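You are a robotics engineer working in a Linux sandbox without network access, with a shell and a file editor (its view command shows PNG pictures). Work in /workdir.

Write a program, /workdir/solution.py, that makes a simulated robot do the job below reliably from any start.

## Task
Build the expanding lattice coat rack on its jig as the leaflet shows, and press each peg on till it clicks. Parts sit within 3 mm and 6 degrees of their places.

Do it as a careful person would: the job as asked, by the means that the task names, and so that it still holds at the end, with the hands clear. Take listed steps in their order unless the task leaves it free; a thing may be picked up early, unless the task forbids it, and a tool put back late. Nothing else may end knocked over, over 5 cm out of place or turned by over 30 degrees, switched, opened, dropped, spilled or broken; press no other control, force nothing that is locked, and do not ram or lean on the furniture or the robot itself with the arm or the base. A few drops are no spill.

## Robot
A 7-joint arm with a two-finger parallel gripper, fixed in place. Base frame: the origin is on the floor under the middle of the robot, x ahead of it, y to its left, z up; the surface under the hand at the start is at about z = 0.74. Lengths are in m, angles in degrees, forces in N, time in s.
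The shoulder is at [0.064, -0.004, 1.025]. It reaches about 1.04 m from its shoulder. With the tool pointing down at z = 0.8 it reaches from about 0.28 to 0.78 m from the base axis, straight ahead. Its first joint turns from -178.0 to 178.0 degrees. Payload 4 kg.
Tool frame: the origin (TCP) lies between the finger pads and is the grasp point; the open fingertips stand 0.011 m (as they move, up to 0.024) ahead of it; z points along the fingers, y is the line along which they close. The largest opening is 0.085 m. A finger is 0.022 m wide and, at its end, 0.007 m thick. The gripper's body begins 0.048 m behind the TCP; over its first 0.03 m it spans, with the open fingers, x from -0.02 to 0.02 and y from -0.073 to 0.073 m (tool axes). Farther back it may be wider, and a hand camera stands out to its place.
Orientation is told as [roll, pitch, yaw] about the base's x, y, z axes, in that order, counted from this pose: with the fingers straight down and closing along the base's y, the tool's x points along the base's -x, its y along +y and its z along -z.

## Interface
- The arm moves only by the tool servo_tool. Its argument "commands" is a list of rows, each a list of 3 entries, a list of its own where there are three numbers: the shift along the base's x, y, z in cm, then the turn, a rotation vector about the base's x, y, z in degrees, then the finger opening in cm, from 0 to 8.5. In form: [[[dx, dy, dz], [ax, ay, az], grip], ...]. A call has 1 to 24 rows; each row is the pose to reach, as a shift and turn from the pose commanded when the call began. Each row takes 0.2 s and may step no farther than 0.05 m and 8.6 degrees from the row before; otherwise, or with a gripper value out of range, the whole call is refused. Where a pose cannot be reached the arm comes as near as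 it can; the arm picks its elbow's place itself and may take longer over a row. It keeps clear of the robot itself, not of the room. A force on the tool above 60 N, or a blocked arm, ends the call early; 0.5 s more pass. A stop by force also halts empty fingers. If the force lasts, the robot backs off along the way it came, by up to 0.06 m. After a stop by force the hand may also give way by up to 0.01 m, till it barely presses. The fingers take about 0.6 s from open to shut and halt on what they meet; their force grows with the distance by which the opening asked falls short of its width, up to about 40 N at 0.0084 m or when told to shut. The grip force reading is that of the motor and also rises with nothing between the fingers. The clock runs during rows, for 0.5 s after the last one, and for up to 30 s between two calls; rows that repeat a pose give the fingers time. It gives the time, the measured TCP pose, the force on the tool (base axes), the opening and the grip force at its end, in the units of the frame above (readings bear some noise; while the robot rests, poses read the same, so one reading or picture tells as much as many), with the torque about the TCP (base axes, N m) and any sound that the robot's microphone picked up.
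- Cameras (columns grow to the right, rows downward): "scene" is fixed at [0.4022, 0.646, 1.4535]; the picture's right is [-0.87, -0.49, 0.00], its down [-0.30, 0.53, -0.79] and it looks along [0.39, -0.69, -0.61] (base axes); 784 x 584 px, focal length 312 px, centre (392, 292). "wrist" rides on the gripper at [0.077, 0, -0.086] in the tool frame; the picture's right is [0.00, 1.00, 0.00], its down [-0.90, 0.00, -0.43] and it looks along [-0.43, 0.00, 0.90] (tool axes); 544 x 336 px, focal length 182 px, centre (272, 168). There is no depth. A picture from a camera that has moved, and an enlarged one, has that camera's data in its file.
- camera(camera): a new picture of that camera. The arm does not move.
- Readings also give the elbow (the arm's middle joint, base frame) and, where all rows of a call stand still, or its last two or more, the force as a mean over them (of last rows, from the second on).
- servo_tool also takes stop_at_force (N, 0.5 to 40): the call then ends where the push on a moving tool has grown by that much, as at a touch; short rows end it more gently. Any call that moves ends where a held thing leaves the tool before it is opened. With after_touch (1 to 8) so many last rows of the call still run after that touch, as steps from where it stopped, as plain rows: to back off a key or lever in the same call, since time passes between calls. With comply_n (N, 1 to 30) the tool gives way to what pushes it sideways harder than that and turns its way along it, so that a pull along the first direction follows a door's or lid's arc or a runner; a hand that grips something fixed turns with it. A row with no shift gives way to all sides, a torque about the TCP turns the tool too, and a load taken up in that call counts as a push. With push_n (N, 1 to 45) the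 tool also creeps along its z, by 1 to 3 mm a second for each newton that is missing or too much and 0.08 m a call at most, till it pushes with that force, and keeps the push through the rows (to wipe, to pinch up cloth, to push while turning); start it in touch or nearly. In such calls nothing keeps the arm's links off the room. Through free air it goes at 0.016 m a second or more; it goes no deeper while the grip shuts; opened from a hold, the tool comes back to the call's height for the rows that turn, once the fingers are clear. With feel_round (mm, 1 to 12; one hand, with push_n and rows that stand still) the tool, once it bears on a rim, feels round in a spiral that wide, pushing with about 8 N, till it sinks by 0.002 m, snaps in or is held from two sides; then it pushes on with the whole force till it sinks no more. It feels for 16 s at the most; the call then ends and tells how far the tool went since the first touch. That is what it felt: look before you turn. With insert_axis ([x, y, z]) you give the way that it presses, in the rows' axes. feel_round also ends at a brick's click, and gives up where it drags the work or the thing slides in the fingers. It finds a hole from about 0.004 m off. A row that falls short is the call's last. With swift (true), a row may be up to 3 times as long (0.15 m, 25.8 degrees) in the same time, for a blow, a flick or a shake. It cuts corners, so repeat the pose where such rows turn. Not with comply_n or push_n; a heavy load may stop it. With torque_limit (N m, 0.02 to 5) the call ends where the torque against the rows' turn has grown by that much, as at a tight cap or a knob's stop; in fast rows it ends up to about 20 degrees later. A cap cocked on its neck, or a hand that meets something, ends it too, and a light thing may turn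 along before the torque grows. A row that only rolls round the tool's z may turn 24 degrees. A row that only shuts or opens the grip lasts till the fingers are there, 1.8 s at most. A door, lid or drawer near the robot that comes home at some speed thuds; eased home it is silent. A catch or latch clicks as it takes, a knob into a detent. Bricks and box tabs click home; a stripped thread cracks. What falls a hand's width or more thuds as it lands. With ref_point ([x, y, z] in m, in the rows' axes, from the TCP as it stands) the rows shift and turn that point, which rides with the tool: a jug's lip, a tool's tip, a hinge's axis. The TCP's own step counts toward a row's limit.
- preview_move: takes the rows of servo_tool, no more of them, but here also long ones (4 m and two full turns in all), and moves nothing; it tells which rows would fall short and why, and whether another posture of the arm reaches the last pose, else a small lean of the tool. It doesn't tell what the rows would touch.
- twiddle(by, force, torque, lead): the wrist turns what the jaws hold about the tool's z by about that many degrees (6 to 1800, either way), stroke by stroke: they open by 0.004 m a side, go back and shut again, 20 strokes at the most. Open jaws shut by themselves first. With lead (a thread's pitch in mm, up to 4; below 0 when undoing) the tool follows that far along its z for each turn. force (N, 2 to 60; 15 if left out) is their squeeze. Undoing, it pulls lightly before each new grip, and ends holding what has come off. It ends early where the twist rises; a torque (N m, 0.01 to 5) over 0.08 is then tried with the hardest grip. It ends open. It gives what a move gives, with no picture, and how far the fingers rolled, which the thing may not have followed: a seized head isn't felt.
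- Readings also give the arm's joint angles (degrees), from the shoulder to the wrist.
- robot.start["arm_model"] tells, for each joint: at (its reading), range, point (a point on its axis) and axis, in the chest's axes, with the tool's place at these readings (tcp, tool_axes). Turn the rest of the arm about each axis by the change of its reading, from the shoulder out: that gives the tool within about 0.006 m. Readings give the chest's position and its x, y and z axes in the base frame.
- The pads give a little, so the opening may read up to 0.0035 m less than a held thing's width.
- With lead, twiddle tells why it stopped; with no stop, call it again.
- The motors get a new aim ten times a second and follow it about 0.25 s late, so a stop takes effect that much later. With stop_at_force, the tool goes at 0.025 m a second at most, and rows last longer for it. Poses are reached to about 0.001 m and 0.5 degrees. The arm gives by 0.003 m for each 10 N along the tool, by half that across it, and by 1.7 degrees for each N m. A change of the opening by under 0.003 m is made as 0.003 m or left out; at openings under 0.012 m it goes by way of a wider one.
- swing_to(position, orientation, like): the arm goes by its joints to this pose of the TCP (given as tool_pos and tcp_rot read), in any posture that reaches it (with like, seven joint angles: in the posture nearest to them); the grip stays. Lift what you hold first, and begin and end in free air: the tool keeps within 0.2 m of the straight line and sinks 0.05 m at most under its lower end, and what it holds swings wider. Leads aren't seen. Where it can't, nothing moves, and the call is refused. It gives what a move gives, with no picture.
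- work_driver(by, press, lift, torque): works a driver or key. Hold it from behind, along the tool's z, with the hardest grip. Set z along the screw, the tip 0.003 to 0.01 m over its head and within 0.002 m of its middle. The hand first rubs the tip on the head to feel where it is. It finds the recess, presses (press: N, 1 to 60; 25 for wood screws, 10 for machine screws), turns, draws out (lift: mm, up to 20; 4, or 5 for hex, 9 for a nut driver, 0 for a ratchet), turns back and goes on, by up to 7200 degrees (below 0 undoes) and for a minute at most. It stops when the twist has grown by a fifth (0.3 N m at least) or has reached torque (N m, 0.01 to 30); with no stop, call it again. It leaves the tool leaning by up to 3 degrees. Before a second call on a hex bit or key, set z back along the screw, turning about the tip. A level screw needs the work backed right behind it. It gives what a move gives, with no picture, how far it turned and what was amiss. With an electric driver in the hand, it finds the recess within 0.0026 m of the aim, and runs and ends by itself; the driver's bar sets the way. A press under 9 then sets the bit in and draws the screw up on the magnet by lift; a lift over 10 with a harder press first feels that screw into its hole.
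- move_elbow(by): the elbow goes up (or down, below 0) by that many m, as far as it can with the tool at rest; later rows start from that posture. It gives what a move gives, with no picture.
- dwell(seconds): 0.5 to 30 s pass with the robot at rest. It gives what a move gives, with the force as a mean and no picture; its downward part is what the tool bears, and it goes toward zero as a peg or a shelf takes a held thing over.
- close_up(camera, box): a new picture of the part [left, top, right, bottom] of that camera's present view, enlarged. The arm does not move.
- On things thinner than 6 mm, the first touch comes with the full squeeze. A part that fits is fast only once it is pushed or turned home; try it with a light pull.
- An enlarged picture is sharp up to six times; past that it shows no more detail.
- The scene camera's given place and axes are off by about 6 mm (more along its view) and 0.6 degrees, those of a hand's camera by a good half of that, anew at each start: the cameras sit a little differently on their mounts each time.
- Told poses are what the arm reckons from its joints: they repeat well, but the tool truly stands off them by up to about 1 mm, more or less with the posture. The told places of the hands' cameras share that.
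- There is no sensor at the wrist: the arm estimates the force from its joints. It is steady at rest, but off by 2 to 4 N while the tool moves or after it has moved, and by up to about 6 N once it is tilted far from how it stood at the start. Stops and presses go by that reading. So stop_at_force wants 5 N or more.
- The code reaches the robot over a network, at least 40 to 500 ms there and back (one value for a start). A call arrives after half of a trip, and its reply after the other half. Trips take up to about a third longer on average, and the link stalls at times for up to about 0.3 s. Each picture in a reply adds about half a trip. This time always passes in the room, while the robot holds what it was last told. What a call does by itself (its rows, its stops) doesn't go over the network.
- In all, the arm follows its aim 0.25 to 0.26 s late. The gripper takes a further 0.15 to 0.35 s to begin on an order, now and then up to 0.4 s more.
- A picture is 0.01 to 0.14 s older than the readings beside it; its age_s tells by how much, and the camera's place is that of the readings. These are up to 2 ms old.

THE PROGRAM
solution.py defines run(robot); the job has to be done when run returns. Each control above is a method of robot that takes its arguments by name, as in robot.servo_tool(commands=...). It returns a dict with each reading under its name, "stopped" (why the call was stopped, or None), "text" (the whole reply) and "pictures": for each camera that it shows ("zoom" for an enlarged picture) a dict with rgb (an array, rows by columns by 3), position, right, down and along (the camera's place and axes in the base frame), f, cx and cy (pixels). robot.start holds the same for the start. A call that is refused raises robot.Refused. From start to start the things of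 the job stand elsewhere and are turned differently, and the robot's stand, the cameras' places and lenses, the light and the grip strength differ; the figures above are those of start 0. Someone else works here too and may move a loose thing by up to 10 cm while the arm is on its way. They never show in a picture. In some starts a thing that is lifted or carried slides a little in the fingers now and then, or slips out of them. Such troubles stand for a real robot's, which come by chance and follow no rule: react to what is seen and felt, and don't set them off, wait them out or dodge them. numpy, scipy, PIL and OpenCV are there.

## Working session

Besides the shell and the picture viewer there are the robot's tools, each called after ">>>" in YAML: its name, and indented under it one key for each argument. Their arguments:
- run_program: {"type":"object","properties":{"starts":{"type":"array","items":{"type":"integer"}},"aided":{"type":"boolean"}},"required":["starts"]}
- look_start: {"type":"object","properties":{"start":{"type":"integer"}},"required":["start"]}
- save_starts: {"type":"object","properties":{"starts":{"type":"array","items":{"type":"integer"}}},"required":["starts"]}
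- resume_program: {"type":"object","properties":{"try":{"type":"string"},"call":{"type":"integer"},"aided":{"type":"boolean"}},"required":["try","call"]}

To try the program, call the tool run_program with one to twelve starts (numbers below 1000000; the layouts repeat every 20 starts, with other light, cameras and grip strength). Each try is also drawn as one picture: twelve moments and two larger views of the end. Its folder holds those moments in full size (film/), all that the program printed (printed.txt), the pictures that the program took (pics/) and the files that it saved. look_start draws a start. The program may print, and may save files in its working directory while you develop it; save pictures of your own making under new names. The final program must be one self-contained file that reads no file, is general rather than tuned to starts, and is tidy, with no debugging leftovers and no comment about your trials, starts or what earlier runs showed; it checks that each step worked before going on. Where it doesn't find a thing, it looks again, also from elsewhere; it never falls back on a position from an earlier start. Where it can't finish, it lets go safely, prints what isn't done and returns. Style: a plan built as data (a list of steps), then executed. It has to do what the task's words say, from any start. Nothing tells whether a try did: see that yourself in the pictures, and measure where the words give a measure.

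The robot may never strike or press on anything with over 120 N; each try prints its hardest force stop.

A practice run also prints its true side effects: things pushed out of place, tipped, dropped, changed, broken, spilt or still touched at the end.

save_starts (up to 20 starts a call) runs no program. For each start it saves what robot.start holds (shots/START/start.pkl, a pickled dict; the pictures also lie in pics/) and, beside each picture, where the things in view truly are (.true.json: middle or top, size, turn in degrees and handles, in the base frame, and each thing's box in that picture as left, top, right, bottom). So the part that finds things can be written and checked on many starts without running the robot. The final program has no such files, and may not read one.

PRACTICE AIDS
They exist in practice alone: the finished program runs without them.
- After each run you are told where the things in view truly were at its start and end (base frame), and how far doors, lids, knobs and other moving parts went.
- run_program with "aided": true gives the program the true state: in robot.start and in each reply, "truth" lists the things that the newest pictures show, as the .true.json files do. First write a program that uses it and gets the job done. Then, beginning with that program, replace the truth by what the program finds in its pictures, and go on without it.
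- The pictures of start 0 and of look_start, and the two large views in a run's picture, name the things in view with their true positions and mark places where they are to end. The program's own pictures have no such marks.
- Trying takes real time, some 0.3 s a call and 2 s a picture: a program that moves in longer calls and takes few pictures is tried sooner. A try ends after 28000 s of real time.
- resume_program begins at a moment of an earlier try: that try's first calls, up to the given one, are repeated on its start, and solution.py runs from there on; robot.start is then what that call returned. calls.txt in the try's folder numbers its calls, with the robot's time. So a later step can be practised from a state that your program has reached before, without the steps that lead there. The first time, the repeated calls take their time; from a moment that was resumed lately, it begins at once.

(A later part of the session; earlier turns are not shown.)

View /tmp/a.png

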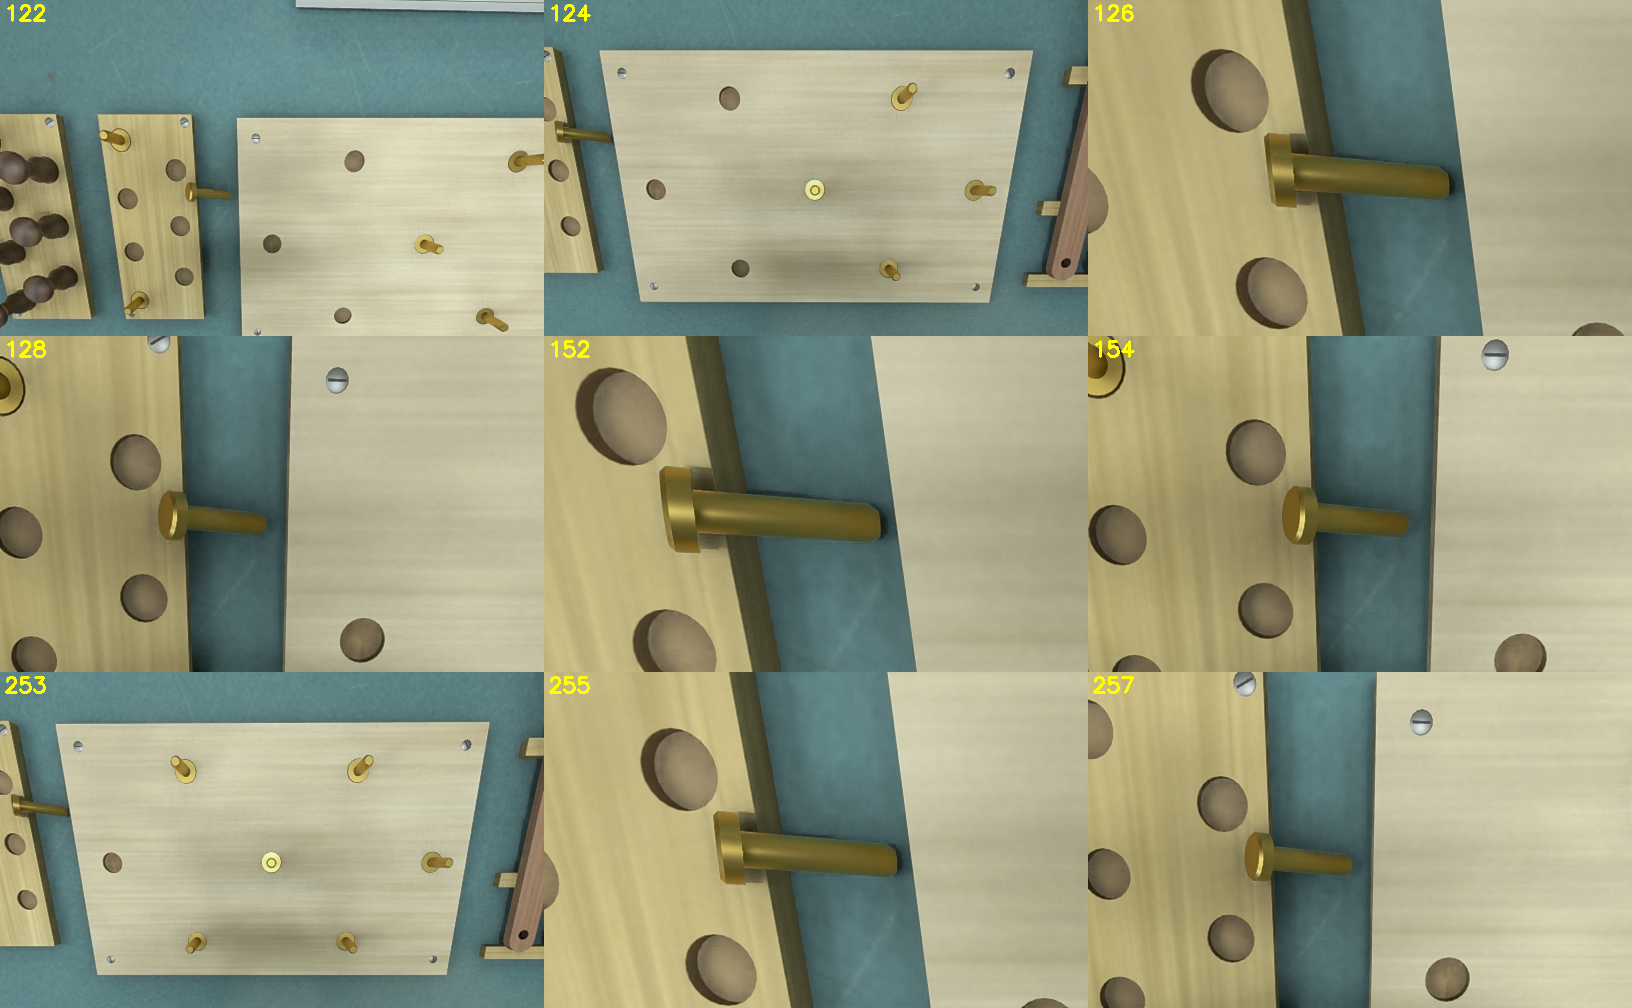

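```bash
cd /workdir && wc -l src/*.py && ls dev runs | head -80
```

```text
   83 src/10_geometry.py
  196 src/20_shapes.py
  259 src/30_vision.py
  168 src/40_finding.py
  100 src/50_arm.py
  142 src/60_grasps.py
  564 src/70_job.py
 1512 total
dev:
ba.npy
ba.py
build.py
ed.py
exp1.py
exp2.py
exp3.py
exp4.py
grid.py
lg.py
off.py
tail.py

runs:
002_start0
003_start1
003_start10
003_start16
003_start17
003_start2
003_start4
003_start7
003_start9
004_start0
005_start4
006_start9
007_start0
008_start0
009_start16
009_start2
009_start39
009_start7
010_start1
011_start1
012_start3
013_start3
014_start0
014_start1
014_start2
014_start5
014_start7
014_start9
015_start0
015_start2
015_start7
015_start9
016_start16
016_start2
016_start7
016_start9
```

```bash
cd /workdir && cat src/10_geometry.py src/20_shapes.py src/30_vision.py
```

```text
"""Builds the expanding lattice coat rack on its jig: pins, lower slats, upper slats, pegs."""
from collections import Counter, namedtuple
from itertools import chain, combinations, product

import cv2
import numpy as np
from scipy.optimize import least_squares
from scipy.spatial import cKDTree
from scipy.spatial.transform import Rotation

MM = 0.001
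DEG = np.pi / 180
EX, EY, EZ = np.eye(3)


# ---------------------------------------------------------------- poses (4 x 4 matrices)

def frame(position=(0, 0, 0), axes=np.eye(3)):
    pose = np.eye(4)
    pose[:3, :3], pose[:3, 3] = axes, position
    return pose


def spin(vector):
    """Rotation matrix of a rotation vector."""
    return cv2.Rodrigues(np.array(vector, float))[0]


def turn_between(a, b):
    """Rotation vector, in the base's axes, that takes pose a's axes to pose b's."""
    return Rotation.from_matrix(b[:3, :3] @ a[:3, :3].T).as_rotvec()


def nudged(pose, step):
    """The pose after a shift (step[:3]) and a turn (step[3:]) in its own axes."""
    return pose @ frame(step[:3], spin(step[3:]))


def shifted(pose, shift):
    return frame(pose[:3, 3] + shift, pose[:3, :3])


def at_height(pose, z):
    return shifted(pose, (z - pose[2, 3]) * EZ)


def carry(pose, points):
    return np.asarray(points) @ pose[:3, :3].T + pose[:3, 3]


def inverse(pose):
    return frame(-pose[:3, :3].T @ pose[:3, 3], pose[:3, :3].T)


def unit(vectors):
    return vectors / np.maximum(np.linalg.norm(vectors, axis=-1, keepdims=True), 1e-12)


def span(vectors):
    return np.linalg.norm(vectors, axis=-1)


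def heading(vector):
    return np.arctan2(vector[1], vector[0])


def compass(angles):
    return np.stack([np.cos(angles), np.sin(angles), np.zeros_like(angles)], -1)


def between(start, end, pace):
    """Poses on the straight way from start to end, at most pace and 7.5 degrees apart."""
    shift, turn = (end - start)[:3, 3], turn_between(start, end)
    count = int(np.ceil(max(span(shift) / pace, span(turn) / (7.5 * DEG), 1e-6)))
    return [frame(start[:3, 3] + share * shift, spin(share * turn) @ start[:3, :3])
            for share in np.arange(1, count + 1) / count]


def hand_pose(position, yaw=0.0, pitch=0.0, roll=0.0):
    """Fingers down with the camera on the side that yaw names; pitch leans the tips that way."""
    axes = spin(yaw * EZ) @ spin(roll * EX) @ spin(-pitch * EY) @ np.diag([1.0, -1.0, -1.0])
    return frame(position, axes)


# ---------------------------------------------------------------- the kit's shapes
# outline(eye) gives points on the edges that an eye sees, and the edges' directions there;
# holds(points) tells which points lie inside. Both work in the part's own frame.

def unhidden(solid, points, eye, depth=45 * MM):
    """Which points an eye sees past a solid."""
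    steps = np.linspace(1 * MM, depth, 30)[:, None, None]
    return ~solid.holds(points + steps * unit(eye - points)).any(0)


class Turned:
    """A turned part that stands on its origin; the profile lists (radius, height) in mm."""

    LAID = spin(90 * DEG * EY)

    def __init__(self, name, profile):
        self.name = self.material = name
        self.radii, self.heights = np.array(profile, float).T * MM
        self.length = self.heights[-1]
        self.centre = self.length / 2 * EZ
        self.half = np.array([self.radii.max(), self.radii.max(), self.length / 2])
        self.grain = 2.5 * MM

    def radius_at(self, heights):
        rising = self.heights + 1e-7 * np.arange(len(self.heights))
        return np.interp(heights, rising, self.radii, left=0, right=0)

    def holds(self, points):
        return span(points[..., :2]) < self.radius_at(points[..., 2]) - 0.15 * MM

    def skin(self):
        """Points all over the part."""
        ring = compass(np.arange(0, 360, 20) * DEG)
        return np.vstack([self.radius_at(height) * ring + height * EZ
                          for height in np.linspace(0.5 * MM, self.length - 0.1 * MM, 20)])

    def outline(self, eye, gap=1.2 * MM):
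        radii, heights = self.radii, self.heights
        normals = unit(np.stack([np.diff(heights), -np.diff(radii)], 1))
        away, bearing = span(eye[:2]), heading(eye)
        levels = normals[:, 0] * radii[:-1] - normals[:, 1] * (eye[2] - heights[:-1])
        points, tangents = [], []
        for k in range(len(normals)):
            if abs(levels[k]) < normals[k, 0] * away:
                rise, flare = heights[k + 1] - heights[k], radii[k + 1] - radii[k]
                count = max(1, round(np.hypot(rise, flare) / gap))
                part = (np.arange(count)[:, None] + 0.5) / count
                for side in (1, -1):
                    out = compass(bearing + side * np.arccos(levels[k] / (normals[k, 0] * away)))
                    line = flare * out + rise * EZ
                    points.append(radii[k] * out + heights[k] * EZ + part * line)
                    tangents.append(np.tile(unit(line), (count, 1)))
            if k:
                angles = np.linspace(0, 2 * np.pi, round(2 * np.pi * radii[k] / gap), endpoint=False)
                below, above = (normals[j, 0] * away * np.cos(angles) > levels[j] for j in (k - 1, k))
                sharp = normals[k - 1] @ normals[k] < 0.6
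                angles = bearing + angles[(below | above) if sharp else (below ^ above)]
                points.append(radii[k] * compass(angles) + heights[k] * EZ)
                tangents.append(compass(angles + np.pi / 2))
        points, tangents = np.vstack(points), np.vstack(tangents)
        seen = unhidden(self, points, eye)
        return points[seen], tangents[seen]


class Slat:
    """A slat about its middle, with x along it and z through its holes."""
    WIDTH, THICKNESS, BORE = 22 * MM, 10 * MM, 9 * MM
    LAID = np.eye(3)
    material, centre, grain = "slat", np.zeros(3), 5 * MM

    def __init__(self, name, length, holes):
        self.name, self.length = name, length * MM
        self.holes = np.outer(holes, EX) * MM
        self.half = np.array([self.length, self.WIDTH, self.THICKNESS]) / 2
        self.straight = (self.length - self.WIDTH) / 2

    def holds(self, points):
        beyond = np.maximum(np.abs(points[..., 0]) - self.straight, 0)
        return ((np.hypot(beyond, points[..., 1]) < self.WIDTH / 2)
                & (np.abs(points[..., 2]) < self.THICKNESS / 2))

    def rim(self, gap):
        """Points round the slat at half its thickness, with their outward normals."""
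        along = np.arange(-self.straight + gap / 2, self.straight, gap)
        bends = compass(np.linspace(-90, 90, 19)[1::2] * DEG)
        cores = np.vstack([np.outer(along, EX), np.tile(self.straight * EX, (len(bends), 1))])
        normals = np.vstack([np.tile(EY, (len(along), 1)), bends])
        points = cores + normals * self.WIDTH / 2
        return np.vstack([points, -points]), np.vstack([normals, -normals])

    def outline(self, eye, gap=4 * MM):
        face = np.copysign(self.THICKNESS / 2, eye[2]) * EZ
        rim, normals = self.rim(gap)
        flank = ((eye - rim) * normals).sum(1) > 0
        angles = np.linspace(0, 2 * np.pi, 20, endpoint=False)
        points = [rim + face, rim[flank] - face]
        points += [hole + face + self.BORE / 2 * compass(angles) for hole in self.holes]
        outward = [normals, normals[flank]] + [compass(angles)] * len(self.holes)
        return np.vstack(points), np.cross(EZ, np.vstack(outward))

    def skin(self):
        """Points all over the slat."""
        rim = self.rim(3 * MM)[0]
        return np.vstack([rim * [1, across, 1] + up * self.THICKNESS / 2 * EZ
                          for across, up in product((1, 0.35), (-1, 0, 1))])


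class Socket:
    """The rim of a socket in the jig."""
    RADIUS, DEPTH = 8.4 * MM, 5 * MM
    centre, half = np.zeros(3), np.array([RADIUS, RADIUS, 0])

    def outline(self, eye, gap=None):
        angles = np.linspace(0, 2 * np.pi, 32, endpoint=False)
        return self.RADIUS * compass(angles), compass(angles + np.pi / 2)


PIN = Turned("pin", [(0, 0), (7.1, 0), (7.9, 0.8), (7.9, 5), (4, 5), (4, 36.4), (2.55, 38.6), (0, 38.6)])
PEG = Turned("peg", [(0, 0), (9.85, 0), (9.85, 18.3), (5.95, 26.5), (5.95, 39.1), (11.35, 48.5), (11.35, 52.4),
                     (8.8, 54.8), (5, 56.4), (0, 57)])
LONG = Slat("long slat", 224, (-96, 0, 96))
SHORT = Slat("short slat", 128, (-48, 48))
SOCKET = Socket()

# The jig's sockets about its middle: x across it (near to far), y along it (right to left).
STEP = 96 * MM / np.sqrt(2)
LATTICE = {"far left": (1, 1), "far right": (1, -1), "left": (0, 2), "middle": (0, 0),
           "right": (0, -2), "near left": (-1, 1), "near right": (-1, -1)}
SOCKETS = {name: np.array([x, y, 0]) * STEP for name, (x, y) in LATTICE.items()}
JIG_HALF = np.array([100 * MM, 168 * MM])
JIG_THICKNESS = 15 * MM
RAIL_HEIGHT, HOLDER_HEIGHT = 10 * MM, 12 * MM
LEAFLET_WIDTH, LEAFLET_SLANT, LEAFLET_LEAN = 436 * MM, 303 * MM, 28.5 * DEG

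Part = namedtuple("Part", "shape pose")


def laid(shape, middle, yaw=0.0, pitch=0.0, roll=0.0):
    """The pose of a part whose length points along yaw, rises by pitch and is rolled about itself."""
    axes = spin(yaw * EZ) @ spin(-pitch * EY) @ spin(roll * EX) @ shape.LAID
    return frame(middle - axes @ shape.centre, axes)


def middle_of(part):
    return carry(part.pose, part.shape.centre)


def length_of(part):
    """The direction of a part's length; for a turned part, from its foot to its top."""
    return part.pose[:3, :3] @ part.shape.LAID[0]


def upright(part):
    return length_of(part)[2] > np.cos(12 * DEG)


def bounds(part, margin=3 * MM):
    """The corners of a box round a part."""
    corners = np.array(list(product((-1, 1), repeat=3)))
    return carry(part.pose, part.shape.centre + corners * (part.shape.half + margin))


# ---------------------------------------------------------------- the hand's shape and reach

MOUNT = frame((0.0766, 0, -0.087), spin(-25.49 * DEG * EY) @ spin(90 * DEG * EZ))
SHOULDER = np.array([0.06, 0.0, 1.025])
UPRIGHT_ELBOW = SHOULDER + 0.42 * EZ
WRIST_BACK, WRIST_REACH, WRIST_NEAREST, WRIST_BERTH = 0.3095, 0.72, 0.33, 0.39
WIDE_OPEN = 85 * MM
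PAD_HALF = 11 * MM


def tip_ahead(opening):
    """How far the fingertips stand ahead of the tool's origin."""
    link = 57 * MM
    return 23.4 * MM - link + np.sqrt(link ** 2 - (opening / 2 - 6 * MM) ** 2)


def hand_boxes(opening):
    """The fingers, their links and the palm as boxes (low and high corner) in the tool's frame."""
    inner, tip = opening / 2 / MM, tip_ahead(opening) / MM
    finger = np.array([[(-11, inner, tip - 38), (11, inner + 7.5, tip)],
                       [(-8, inner + 7, tip - 38), (8, inner + 15, tip - 8)],
                       [(-15, inner, -100), (15, inner + 35, tip - 33)],
                       [(-20, min(inner, 22), -100), (20, 73, tip - 50)]])
    mirrored = np.sort(finger * [1, -1, 1], axis=1)
    return np.concatenate([finger, mirrored, [[(-38, -38, -140), (38, 38, -66)]]]) * MM


def within_reach(pose, margin=0.0):
    """Whether the arm gets there neither stretched out, nor folded up, nor tipping over backward."""
    wrist = carry(pose, -WRIST_BACK * EZ)
    return (WRIST_NEAREST + 4 * margin <= span(wrist - SHOULDER) <= WRIST_REACH - margin
            and span(wrist - UPRIGHT_ELBOW) >= WRIST_BERTH + 4 * margin)


# ---------------------------------------------------------------- pictures and edge fitting

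def sample(image, pixels, method=cv2.INTER_LINEAR):
    """The image's values at a two-dimensional array of pixel positions."""
    grid = (pixels - 0.5).astype(np.float32)
    return cv2.remap(image, grid[..., 0], grid[..., 1], method, borderMode=cv2.BORDER_REPLICATE)


def edge_field(rgb, blur):
    """For each pixel, the doubled angle of the edge's normal as a vector; long where the edge is clear."""
    tones = np.log(np.maximum(rgb, 0) + 25)
    gx, gy = (cv2.Sobel(tones, -1, k, 1 - k) / 8 for k in (1, 0))
    xx, xy, yy = (cv2.GaussianBlur((a * b).sum(2), (0, 0), blur) for a, b in ((gx, gx), (gx, gy), (gy, gy)))
    return np.dstack([xx - yy, 2 * xy]) / (xx + yy + 0.04 ** 2)[..., None]


def doubled(normals):
    x, y = normals[..., 0], normals[..., 1]
    return np.stack([x * x - y * y, 2 * x * y], -1)


JIG_TINT = np.array([1.086, 1.0, 0.789])


def materials(rgb):
    """Masks of what each colour could be."""
    tones = np.log(rgb + 6)
    red, yellow = tones[..., 0] - tones[..., 1], tones[..., 1] - tones[..., 2]
    return {"table": red < -0.15,
            "slat": (red > 0.2) & (yellow < 0.45) & (yellow > 0.17),
            "wood": (red > 0) & (red < 0.22) & (yellow > 0.33),
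            "peg": (red > 0.07) & (yellow < 0.34) & (tones[..., 1] < 4.75),
            "pin": yellow > 0.58,
            "paper": (np.abs(red) < 0.08) & (np.abs(yellow - 0.06) < 0.09) & (tones[..., 1] > 4.6)}


def camera_pose(picture):
    axes = np.stack([picture[name] for name in ("right", "down", "along")], 1)
    return frame(picture["position"], Rotation.from_matrix(axes).as_matrix())


class View:
    """A picture of the wrist camera; fix is how the camera truly sits against its told place."""

    def __init__(self, picture, fix, gains, hand, opening):
        self.rgb = cv2.GaussianBlur(np.float32(picture["rgb"] * gains), (0, 0), 0.7)
        self.told, self.hand = camera_pose(picture), hand
        self.f, self.middle = picture["f"], np.array([picture["cx"], picture["cy"]])
        self.extent = np.array(self.rgb.shape[1::-1])
        self.opening = opening
        self.fields = {}
        self.place(fix)

    def place(self, fix):
        self.pose = self.told @ fix
        self.eye, self.axes = self.pose[:3, 3], self.pose[:3, :3]

    def depth(self, points):
        return np.maximum((points - self.eye) @ self.axes[:, 2], 1e-3)

    def project(self, points):
        across = (points - self.eye) @ self.axes[:, :2]
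        return self.middle + self.f * across / self.depth(points)[..., None]

    def at_level(self, pixels, z):
        """Where the pixels' rays meet the level z."""
        rays = (pixels - self.middle) / self.f @ self.axes[:, :2].T + self.axes[:, 2]
        return self.eye + rays * ((z - self.eye[2]) / np.minimum(rays[..., 2:], -0.05))

    def frames(self, points, margin=3):
        pixels = self.project(points)
        return ((pixels > margin) & (pixels < self.extent - margin)).all(-1)

    def sees(self, points):
        """Which points lie in the picture and not behind the hand."""
        local, eye = carry(inverse(self.hand), points), carry(inverse(self.hand), self.eye)
        rays = eye - local
        rays[np.abs(rays) < 1e-9] = 1e-9
        free = self.frames(points)
        for low, high in hand_boxes(self.opening - 2.5 * MM):
            a, b = (low - local) / rays, (high - local) / rays
            free &= np.maximum(np.minimum(a, b).max(-1), 0) >= np.maximum(a, b).min(-1)
        return free

    def edge_pixels(self, points, tangents):
        """The edge points' pixels, and the edges' normals in the picture."""
        pixels = self.project(points)
        along = unit(self.project(points + 1e-4 * tangents) - pixels)
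        return pixels, along[..., ::-1] * [1, -1]

    def seek_edges(self, pixels, normals, reach):
        """The distance along each normal to the nearest clear edge, and that edge's contrast."""
        steps = np.arange(-reach - 1.5, reach + 1.51, 0.5)
        line = pixels[:, None] + steps[:, None] * normals[:, None]
        aside = (normals[:, ::-1] * [1, -1])[:, None]
        profile = sum(sample(self.rgb, line + k * aside, cv2.INTER_CUBIC) for k in (-1, 0, 1)) / 3
        change = profile[:, 3:] - profile[:, :-3]
        slope = span(change)
        contrast = span(change / ((profile[:, 3:] + profile[:, :-3]) / 2 + 25))[:, 1:-1]
        before, here, after = slope[:, :-2], slope[:, 1:-1], slope[:, 2:]
        places = steps[1:-4] + 0.75
        merit = (np.sqrt(contrast) * np.exp(-0.5 * (places / reach) ** 2)
                 * ((here >= before) & (here > after)))
        best = np.arange(len(pixels)), merit.argmax(1)
        bend = np.minimum(before[best] - 2 * here[best] + after[best], -1e-6)
        offsets = places[best[1]] + 0.25 * np.clip((before[best] - after[best]) / bend, -1, 1)
        return offsets, contrast[best] * (merit[best] > 0)

    def edge_agreement(self, points, tangents, blur):
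        """From -1 to 1: how far the picture has edges at these points that run as the tangents do."""
        if blur not in self.fields:
            self.fields[blur] = edge_field(self.rgb, blur * self.f / self.depth(points).mean())
        pixels, normals = self.edge_pixels(points, tangents)
        cell = np.clip(pixels.astype(int), 0, self.extent - 1)
        return (self.fields[blur][cell[..., 1], cell[..., 0]] * doubled(normals)).sum(-1)


Fit = namedtuple("Fit", "pose support")
CLEAR_EDGE = 0.06


def visible(view, points, others):
    """Which points a view shows past the hand and past some parts."""
    seen = view.sees(points)
    for other in others:
        back = inverse(other.pose)
        seen &= unhidden(other.shape, carry(back, points), carry(back, view.eye), 70 * MM)
    return seen


def visible_outline(view, shape, pose, others=(), floor=-np.inf, **spacing):
    """The edge points of a shape, and their directions, that a view shows (base frame)."""
    points, tangents = shape.outline(carry(inverse(pose), view.eye), **spacing)
    points, tangents = carry(pose, points), tangents @ pose[:3, :3].T
    seen = visible(view, points, others) & (points[:, 2] > floor)
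    return points[seen], tangents[seen]


def tinted(view, part, others=()):
    """The share of a part that has its material's colour in a view."""
    points = carry(part.pose, part.shape.skin() * [0.7, 0.7, 1])
    points = points[visible(view, points, others)]
    if not len(points):
        return 0.0
    return materials(sample(view.rgb, view.project(points)[None]))[part.shape.material].mean()


def looks_right(views, part, support, others):
    """Whether a fitted outline has its part's colour. A pin may glint white, so there a full outline will do."""
    return (part.shape is PIN and support > 0.88) or any(tinted(view, part, others) > 0.4 for view in views)


def fit(views, shape, guess, slack, reach=2 * MM, others=(), floor=-np.inf):
    """Draws a shape onto the edges in the views.

    slack tells how far it may stray from the guess along and about its own axes (mm, degrees).
    The support is the share of its visible outline that lies on edges in the end.
    """
    stiffness = 1 / (np.array(slack) * np.repeat([MM, DEG], 3)) ** 2
    pose, support = guess, 0.0
    for distance in np.geomspace(reach, 0.4 * MM, 6):
        rows, offsets, clear, grains = [], [], [], []
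        for view in views:
            points, tangents = visible_outline(view, shape, pose, others, floor)
            if len(points) < 6:
                continue
            pixels, normals = view.edge_pixels(points, tangents)
            scale = view.f / view.depth(points).mean()
            offset, contrast = view.seek_edges(pixels, normals, max(2.0, np.ceil(distance * scale)))
            own = carry(inverse(pose), points)
            moves = [view.project(carry(nudged(pose, step), own)) - pixels for step in 1e-5 * np.eye(6)]
            grain = max(0.8, 0.15 * MM * scale)
            rows.append(np.stack([(move * normals).sum(1) for move in moves], 1) / 1e-5 / grain)
            offsets.append(offset / grain)
            clear.append(contrast > CLEAR_EDGE)
            grains.append(np.full(len(points), max(0.5, 0.4 * distance * scale / grain)))
        if not rows:
            return Fit(guess, 0.0)
        rows, offsets, clear, grains = map(np.concatenate, (rows, offsets, clear, grains))
        strayed = np.r_[pose[:3, 3] - guess[:3, 3], turn_between(guess, pose)].reshape(2, 3)
        strayed = (strayed @ pose[:3, :3]).ravel()
        step = np.zeros(6)
        for _ in range(6):
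            weighted = rows.T * clear / (1 + ((offsets - rows @ step) / grains) ** 2)
            step = np.linalg.solve(weighted @ rows + np.diag(stiffness),
                                   weighted @ offsets - stiffness * strayed)
        pose = nudged(pose, step)
        support = np.mean(clear & (np.abs(offsets - rows @ step) < 1.5))
    return Fit(pose, support)


def rate(views, shape, poses, blur, others=(), floor=-np.inf):
    """A rough measure of how well each of some similar poses of a shape suits the views."""
    total, count = np.zeros(len(poses)), np.full(len(poses), 10.0)
    usual = poses[len(poses) // 2]
    onto = poses @ inverse(usual)
    turned = onto[:, :3, :3].transpose(0, 2, 1)
    for view in views:
        points, tangents = visible_outline(view, shape, usual, others, floor, gap=shape.grain)
        if len(points):
            total += view.edge_agreement(points @ turned + onto[:, None, :3, 3], tangents @ turned, blur).sum(1)
            count += len(points)
    return total / count


def around(pose, pivot, *ranges):
    """A grid of poses about one; each range (limit, step) is in mm or degrees of the pivot's axes."""
    axes = [np.arange(-limit, limit + step / 2, step) for limit, step in (r or (0, 1) for r in ranges)]
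    axes += [np.zeros(1)] * (6 - len(axes))
    steps = np.stack(np.meshgrid(*axes, indexing="ij"), -1).reshape(-1, 6)
    moves = np.tile(np.eye(4), (len(steps), 1, 1))
    moves[:, :3, :3] = Rotation.from_rotvec(steps[:, 3:] * DEG).as_matrix()
    moves[:, :3, 3] = steps[:, :3] * MM
    return pivot @ moves @ inverse(pivot) @ pose


class Plan:
    """A view redrawn from straight above, as if all lay at the level z."""

    def __init__(self, view, z, cell=1 * MM, limit=0.45):
        corners = view.at_level(view.extent * np.array([[0, 0], [0, 1], [1, 0], [1, 1]]), z)[:, :2]
        self.low = np.maximum(corners.min(0), view.eye[:2] - limit)
        high = np.minimum(corners.max(0), view.eye[:2] + limit)
        self.cell, self.z = cell, z
        self.points = self.spot(np.moveaxis(np.indices(((high - self.low) / cell).astype(int)), 0, -1))
        self.rgb = sample(view.rgb, view.project(self.points))
        coarse = view.sees(self.points[::4, ::4]).astype(np.uint8)
        coarse = cv2.erode(coarse, np.ones((3, 3)))
        self.valid = np.kron(coarse, np.ones((4, 4), bool))[:self.rgb.shape[0], :self.rgb.shape[1]] > 0
        self.view = view

    def spot(self, index):
        """The place of a (row, column)."""
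        flat = self.low + np.asarray(index) * self.cell
        return np.concatenate([flat, np.full_like(flat[..., :1], self.z)], -1)

    def disc(self, outer, inner=-1.0):
        """A filter that averages over a disc or a ring."""
        half = int(outer / self.cell)
        radius = np.hypot(*np.mgrid[-half:half + 1, -half:half + 1]) * self.cell
        mask = ((radius <= outer) & (radius > inner)).astype(np.float32)
        return mask / mask.sum()

    def peaks(self, score, least, apart, most=40):
        """The rows and columns of the score's highest local peaks."""
        size = 2 * int(apart / self.cell) + 1
        tops = np.argwhere((score >= cv2.dilate(score, np.ones((size, size)))) & (score > least) & self.valid)
        return tops[np.argsort(-score[tuple(tops.T)])[:most]]

    def covered(self, parts, margin):
        """A mask of the cells that these parts hide from the view."""
        mask = np.zeros(self.valid.shape, np.uint8)
        for part in parts:
            shadow = self.view.at_level(self.view.project(carry(part.pose, part.shape.skin())), self.z)
            cells = np.round((shadow[:, :2] - self.low) / self.cell).astype(np.int32)
            cv2.fillConvexPoly(mask, cv2.convexHull(cells[:, ::-1].copy()), 1)
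        return cv2.dilate(mask, (self.disc(margin) > 0).astype(np.uint8)) > 0
```

```bash
cd /workdir && cat src/40_finding.py src/50_arm.py
```

```text
# ---------------------------------------------------------------- finding the jig

def find_jig(view, z):
    """The jig's rough pose: seven dark spots in the lattice's pattern. None if they aren't seen."""
    plan = Plan(view, z)
    light = np.log(plan.rgb[..., 1] + 6)
    darker = cv2.filter2D(light, -1, plan.disc(16 * MM, 11 * MM)) - cv2.filter2D(light, -1, plan.disc(7 * MM))
    spots = plan.spot(plan.peaks(darker, 0.25, 15 * MM, most=120))
    if len(spots) < len(SOCKETS):
        return None
    tree, pattern = cKDTree(spots), np.array(list(SOCKETS.values()))
    best, least = None, 3 * MM
    for a, b in combinations(spots, 2):
        scale = span(b - a) / (4 * STEP)
        if abs(scale - 1) < 0.06:
            yaw = (heading(b - a) % np.pi) - np.pi / 2
            pose = frame((a + b) / 2, spin(yaw * EZ))
            miss = tree.query(carry(pose, pattern * scale))[0].max()
            if miss < least:
                best, least = frame(view.eye + (pose[:3, 3] - view.eye) / scale, pose[:3, :3]), miss
    return best


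def calibrate(views, jig, fix):
    """Finds the jig's pose and the camera's true seat together, from the sockets in many views."""
    rim, tangents = SOCKET.outline(None)
    for reach in (5, 3, 2):
        sightings = []
        for view in views:
            view.place(fix)
            for centre in SOCKETS.values():
                points = carry(jig, centre + rim)
                if not view.sees(points).all():
                    continue
                found = fit([view], SOCKET, jig @ frame(centre), (5, 5, 0.01, 0.01, 0.01, 0.01), reach * MM)
                if found.support > 0.8:
                    pixels, normals = view.edge_pixels(carry(found.pose, rim), tangents @ jig[:3, :3].T)
                    offsets, _ = view.seek_edges(pixels, normals, 2)
                    sightings.append((view, centre + rim, pixels + normals * offsets[:, None], normals))
        if len(sightings) < 2 * len(views):
            return None

        def misses(x, sightings=sightings, jig=jig, fix=fix):
            seat, pose = nudged(fix, x[:6]), nudged(jig, x[6:])
            errors = [seat[:3, 3] / (8 * MM), turn_between(np.eye(4), seat) / DEG]
            for view, points, pixels, normals in sightings:
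                view.place(seat)
                errors.append(((view.project(carry(pose, points)) - pixels) * normals).sum(1))
            return np.concatenate(errors)

        solved = least_squares(misses, np.zeros(12), loss="soft_l1", f_scale=0.3, x_scale=1e-3)
        fix, jig = nudged(fix, solved.x[:6]), nudged(jig, solved.x[6:])
    return (jig, fix) if np.median(np.abs(solved.fun)) < 0.5 else None


def find_leaflet(view, jig):
    """Points all over the leaflet that stands behind the jig: paper inside its rim, none outside. Or None."""
    paper = cv2.blur(np.float32(materials(view.rgb)["paper"]), (2, 2))
    half, slope = LEAFLET_WIDTH / 2, spin(LEAFLET_LEAN * EY)

    def rim(inset):
        foot = [(0, y, inset) for y in np.linspace(-half, half, 21)[1:-1]]
        sides = [(0, side * (half - inset), z) for side in (1, -1) for z in np.linspace(0.01, 0.12, 8)]
        return np.array(foot + sides) @ slope.T

    pose = jig @ frame((2 * JIG_HALF[0], 0, -JIG_THICKNESS))
    for inset, ranges in ((12 * MM, ((120, 6), (150, 10), (30, 2))), (5 * MM, ((8, 2), (12, 2), (2, 0.5)))):
        poses = around(pose, pose, *ranges[:2], None, None, None, ranges[2])
        scores = np.zeros(len(poses))
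        for chunk in np.array_split(np.arange(len(poses)), 10):
            inside, outside = (rim(way) @ poses[chunk, :3, :3].transpose(0, 2, 1) + poses[chunk, None, :3, 3]
                               for way in (inset, -inset))
            scores[chunk] = (sample(paper, view.project(inside)) - sample(paper, view.project(outside))).mean(1)
        pose = poses[scores.argmax()]
    dbg('leaflet', show(pose), scores.max())
    if scores.max() < 0.5:
        return None
    face = np.mgrid[0:0:1j, -half:half:45j, 0:LEAFLET_SLANT:31j].reshape(3, -1).T @ slope.T
    return carry(pose, np.vstack([face] + [face[np.abs(face[:, 1]) > 0.9 * half] * [1, 1, low] for low in (0.3, 0.6)]))


# ---------------------------------------------------------------- finding the parts

Sighting = namedtuple("Sighting", "part score")


def stencil(shape, pose, cell):
    """Filters for a shape's edges, its inside and the spots just past its ends, seen from above."""
    half = int((shape.half.max() + 12 * MM) / cell)
    points, tangents = shape.outline(carry(inverse(pose), EZ), 1 * MM)
    cells = np.round(carry(pose, points)[:, :2] / cell).astype(int) + half
    edges = np.zeros((2 * half + 1, 2 * half + 1, 2), np.float32)
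    np.add.at(edges, tuple(cells.T), doubled(unit((tangents @ pose[:3, :3].T)[:, :2]) * [1, -1]) / len(points))
    grid = np.moveaxis(np.indices(edges.shape[:2]) - half, 0, -1) * cell
    grid = np.dstack([grid, np.zeros(grid.shape[:2])])
    inside = shape.holds(carry(inverse(pose), grid))
    tip = (shape.half.max() + 8 * MM) * length_of(Part(shape, pose))
    past = (span(grid - tip) < 3.5 * MM) | (span(grid + tip) < 3.5 * MM)
    return edges, inside / inside.sum(), 2 * past / max(past.sum(), 1)


def spot_parts(view, shape, standing, level, known=()):
    """Where a view seems to show parts of a shape that stand or lie on about that level."""
    is_slat = isinstance(shape, Slat)
    if standing:
        height = {PIN: 4.9 * MM, PEG: 51 * MM}[shape]
        poses = [frame(-height * EZ)]
    else:
        height = 8 * MM
        yaws = np.arange(-90, 90, 2.5) if is_slat else np.arange(0, 360, 10)
        poses = [laid(shape, np.zeros(3), yaw) for yaw in yaws * DEG]
    plan = Plan(view, level + height, cell=1.5 * MM if is_slat else 0.8 * MM)
    fresh = (plan.valid & ~plan.covered(known, 1.5 * MM)).astype(np.float32)
    field = edge_field(plan.rgb, 1.2) * fresh[..., None]
    tint = materials(plan.rgb)[shape.material] * fresh

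    def through(image, kernel):
        return cv2.filter2D(image, -1, kernel, borderType=cv2.BORDER_CONSTANT)

    scores = []
    for pose in poses:
        edges, inside, past = stencil(shape, pose, plan.cell)
        agreement = through(field[..., 0], edges[..., 0]) + through(field[..., 1], edges[..., 1])
        share = through(tint, inside)
        if is_slat:
            share -= 0.8 * through(tint + ~plan.valid, past)
        scores.append(np.maximum(agreement, 0) * np.sqrt(np.maximum(share, 0.3 * standing)))
    best, which = np.max(scores, 0), np.argmax(scores, 0)
    return [Sighting(Part(shape, shifted(poses[which[tuple(top)]], plan.spot(top))), best[tuple(top)])
            for top in plan.peaks(best, 0.12, 12 * MM, most=16)]


def attitudes(part):
    """Lists of the pitches and rolls that a part may have, the likelier lists first."""
    if isinstance(part.shape, Slat):
        return [[(0, 0), (6, 0), (-6, 0), (0, 30), (0, -30)],
                list(product((0, 6, -6, 12, -12, 20, -20, 28, -28), (0, 25, -25, 50, -50, 90)))]
    if upright(part):
        return [[(90, 0)]]
    return [[(0, 0), (-8, 0)], [(pitch, 0) for pitch in range(-60, 70, 12)]]


def pin_down(views, part, depth, others=()):
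    """The exact pose of a part that the last view shows about there, give or take depth along its ray."""
    shape, middle = part.shape, middle_of(part)
    yaw = 0.0 if upright(part) else heading(length_of(part))
    ray = unit(views[-1].eye - middle)
    aside = unit(np.cross(ray, compass(yaw)))
    pivot = frame(middle, np.stack([np.cross(aside, ray), aside, ray], 1))
    is_slat = isinstance(shape, Slat)
    turn = None if upright(part) else (1.5, 1.5) if is_slat else (6, 6)
    slack = (3, 3, 3, 10, 5, 2) if is_slat else (3, 3, 3, 0.1, 0.1, 0.01) if upright(part) else (3, 3, 3, 5, 5, 0.01)
    best = Fit(part.pose, 0.0)
    for tier in attitudes(part):
        rated = []
        for pitch, roll in tier:
            poses = around(laid(shape, middle, yaw, pitch * DEG, roll * DEG), pivot,
                           (4.5, 1.5), (3, 1), (depth / MM, 2), None, None, turn)
            scores = rate(views, shape, poses, 0.6 * MM, others)
            rated.append((scores.max(), poses[scores.argmax()]))
        for _, pose in sorted(rated, key=lambda pair: -pair[0])[:4]:
            found = fit(views, shape, pose, slack, others=others)
            found = fit(views, shape, found.pose, slack, 1 * MM, others)
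            best = max(best, found, key=lambda one: one.support)
        if best.support > 0.85:
            break
    return best


# ---------------------------------------------------------------- the arm

class Trouble(Exception):
    """A step didn't go as it should."""


class Arm:
    """Moves the hand to poses in the base frame, and takes pictures with its camera."""
    LEVEL = np.diag([-1.0, 1.0, -1.0])

    def __init__(self, robot):
        self.robot = robot
        self.opening = WIDE_OPEN
        self.clicks = 0
        self.fix, self.gains = np.eye(4), np.ones(3)
        self.lens = robot.start["pictures"]["wrist"]
        self.note(robot.start)
        self.aim = self.pose

    def note(self, reply):
        axes = Rotation.from_euler("xyz", reply["tcp_rot"], degrees=True).as_matrix()
        self.pose = frame(reply["tool_pos"], axes @ self.LEVEL)
        self.width, self.force = reply["width"], np.array(reply["force"])
        self.joints = np.array(reply["joint angles"])
        self.clicks += any(sound in str(reply.get("heard")) for sound in ("snap", "click"))
        return reply

    def swing(self, pose, like):
        angles = Rotation.from_matrix(pose[:3, :3] @ self.LEVEL).as_euler("xyz", degrees=True)
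        self.note(self.robot.swing_to(position=pose[:3, 3].tolist(), orientation=angles.tolist(), like=like))
        self.aim = self.pose

    def send(self, poses, **options):
        """Runs one row for each pose; tells whether a force that was to stop them did."""
        rows = [[((pose - self.aim)[:3, 3] * 100).tolist(), (turn_between(self.aim, pose) / DEG).tolist(),
                 float(self.opening * 100)] for pose in poses]
        reply = self.note(self.robot.servo_tool(commands=rows, **options))
        stopped = reply["stopped"]
        short = "out of reach" in reply["text"] and span((self.pose - poses[-1])[:3, 3]) > 3 * MM
        self.aim = self.pose if stopped or short else poses[-1]
        if short:
            raise Trouble("the arm falls short")
        if stopped and ("stop_at_force" not in options or "left the tool" in stopped):
            raise Trouble(f"the arm stopped: {stopped}")
        return bool(stopped)

    def go(self, pose, pace=40 * MM, rest=0):
        """Goes straight to a pose through free air, and rests there for some rows."""
        poses = between(self.aim, pose, pace) + [pose] * rest
        for first in range(0, len(poses), 20):
            self.send(poses[first:first + 20])
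        if rest and span((self.pose - pose)[:3, 3]) > 0.7 * MM:
            self.aim = self.pose

    def feel(self, pose, force, pace=5 * MM):
        """Goes toward a pose till it meets a force, and tells whether it did."""
        return self.send(between(self.aim, pose, pace)[:24], stop_at_force=force)

    def grip(self, opening):
        self.opening = opening
        self.send([self.aim] * 2)

    def balance(self, view, points):
        """Sets the colour gains so that the jig's top, at these points, has its known tint."""
        tint = np.median(sample(view.rgb, view.project(points[view.sees(points)])[None])[0], axis=0)
        self.gains = self.gains * JIG_TINT * tint[1] / tint

    def look(self, points=None):
        """A picture of the wrist camera, enlarged to show just these points if any are given."""
        if points is None:
            return View(self.robot.camera(camera="wrist")["pictures"]["wrist"], self.fix, self.gains, self.pose, self.width)
        lens = self.lens
        extent = np.array(lens["rgb"].shape[1::-1])
        local = carry(inverse(self.pose @ MOUNT @ self.fix), points)
        pixels = lens["f"] * local[:, :2] / np.maximum(local[:, 2:], 0.02) + [lens["cx"], lens["cy"]]
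        pixels = np.clip(pixels, 0, extent)
        half = extent * np.clip((np.ptp(pixels, axis=0) / extent).max(), 1 / 6, 1) / 2
        if half[0] > 0.46 * extent[0]:
            return self.look()
        middle = np.clip((pixels.min(0) + pixels.max(0)) / 2, half, extent - half)
        reply = self.robot.close_up(camera="wrist", box=np.r_[middle - half, middle + half].tolist())
        return View(reply["pictures"]["zoom"], self.fix, self.gains, self.pose, self.width)


def vantage(point, distance, aside=0.0):
    """A hand pose from which the camera looks down on a point, clear of the fingers."""
    for pitch in sorted(np.arange(-30, 50, 5) * DEG, key=lambda pitch: abs(pitch - 6 * DEG)):
        pose = hand_pose((0, 0, 0), pitch=pitch)
        ray = pose[:3, :3] @ spin(-6.5 * DEG * EY) @ EZ
        pose = shifted(pose, point + aside * EY - distance * ray - carry(pose, MOUNT[:3, 3]))
        if within_reach(pose, 5 * MM):
            break
    return pose


def bearing_down(hand, depth):
    """The aim at which the hand bears down where it is; under load the arm gives upward and outward."""
    return shifted(hand, -depth * (EZ + 0.36 * unit(hand[:3, 3] * [1, 1, 0])))
```

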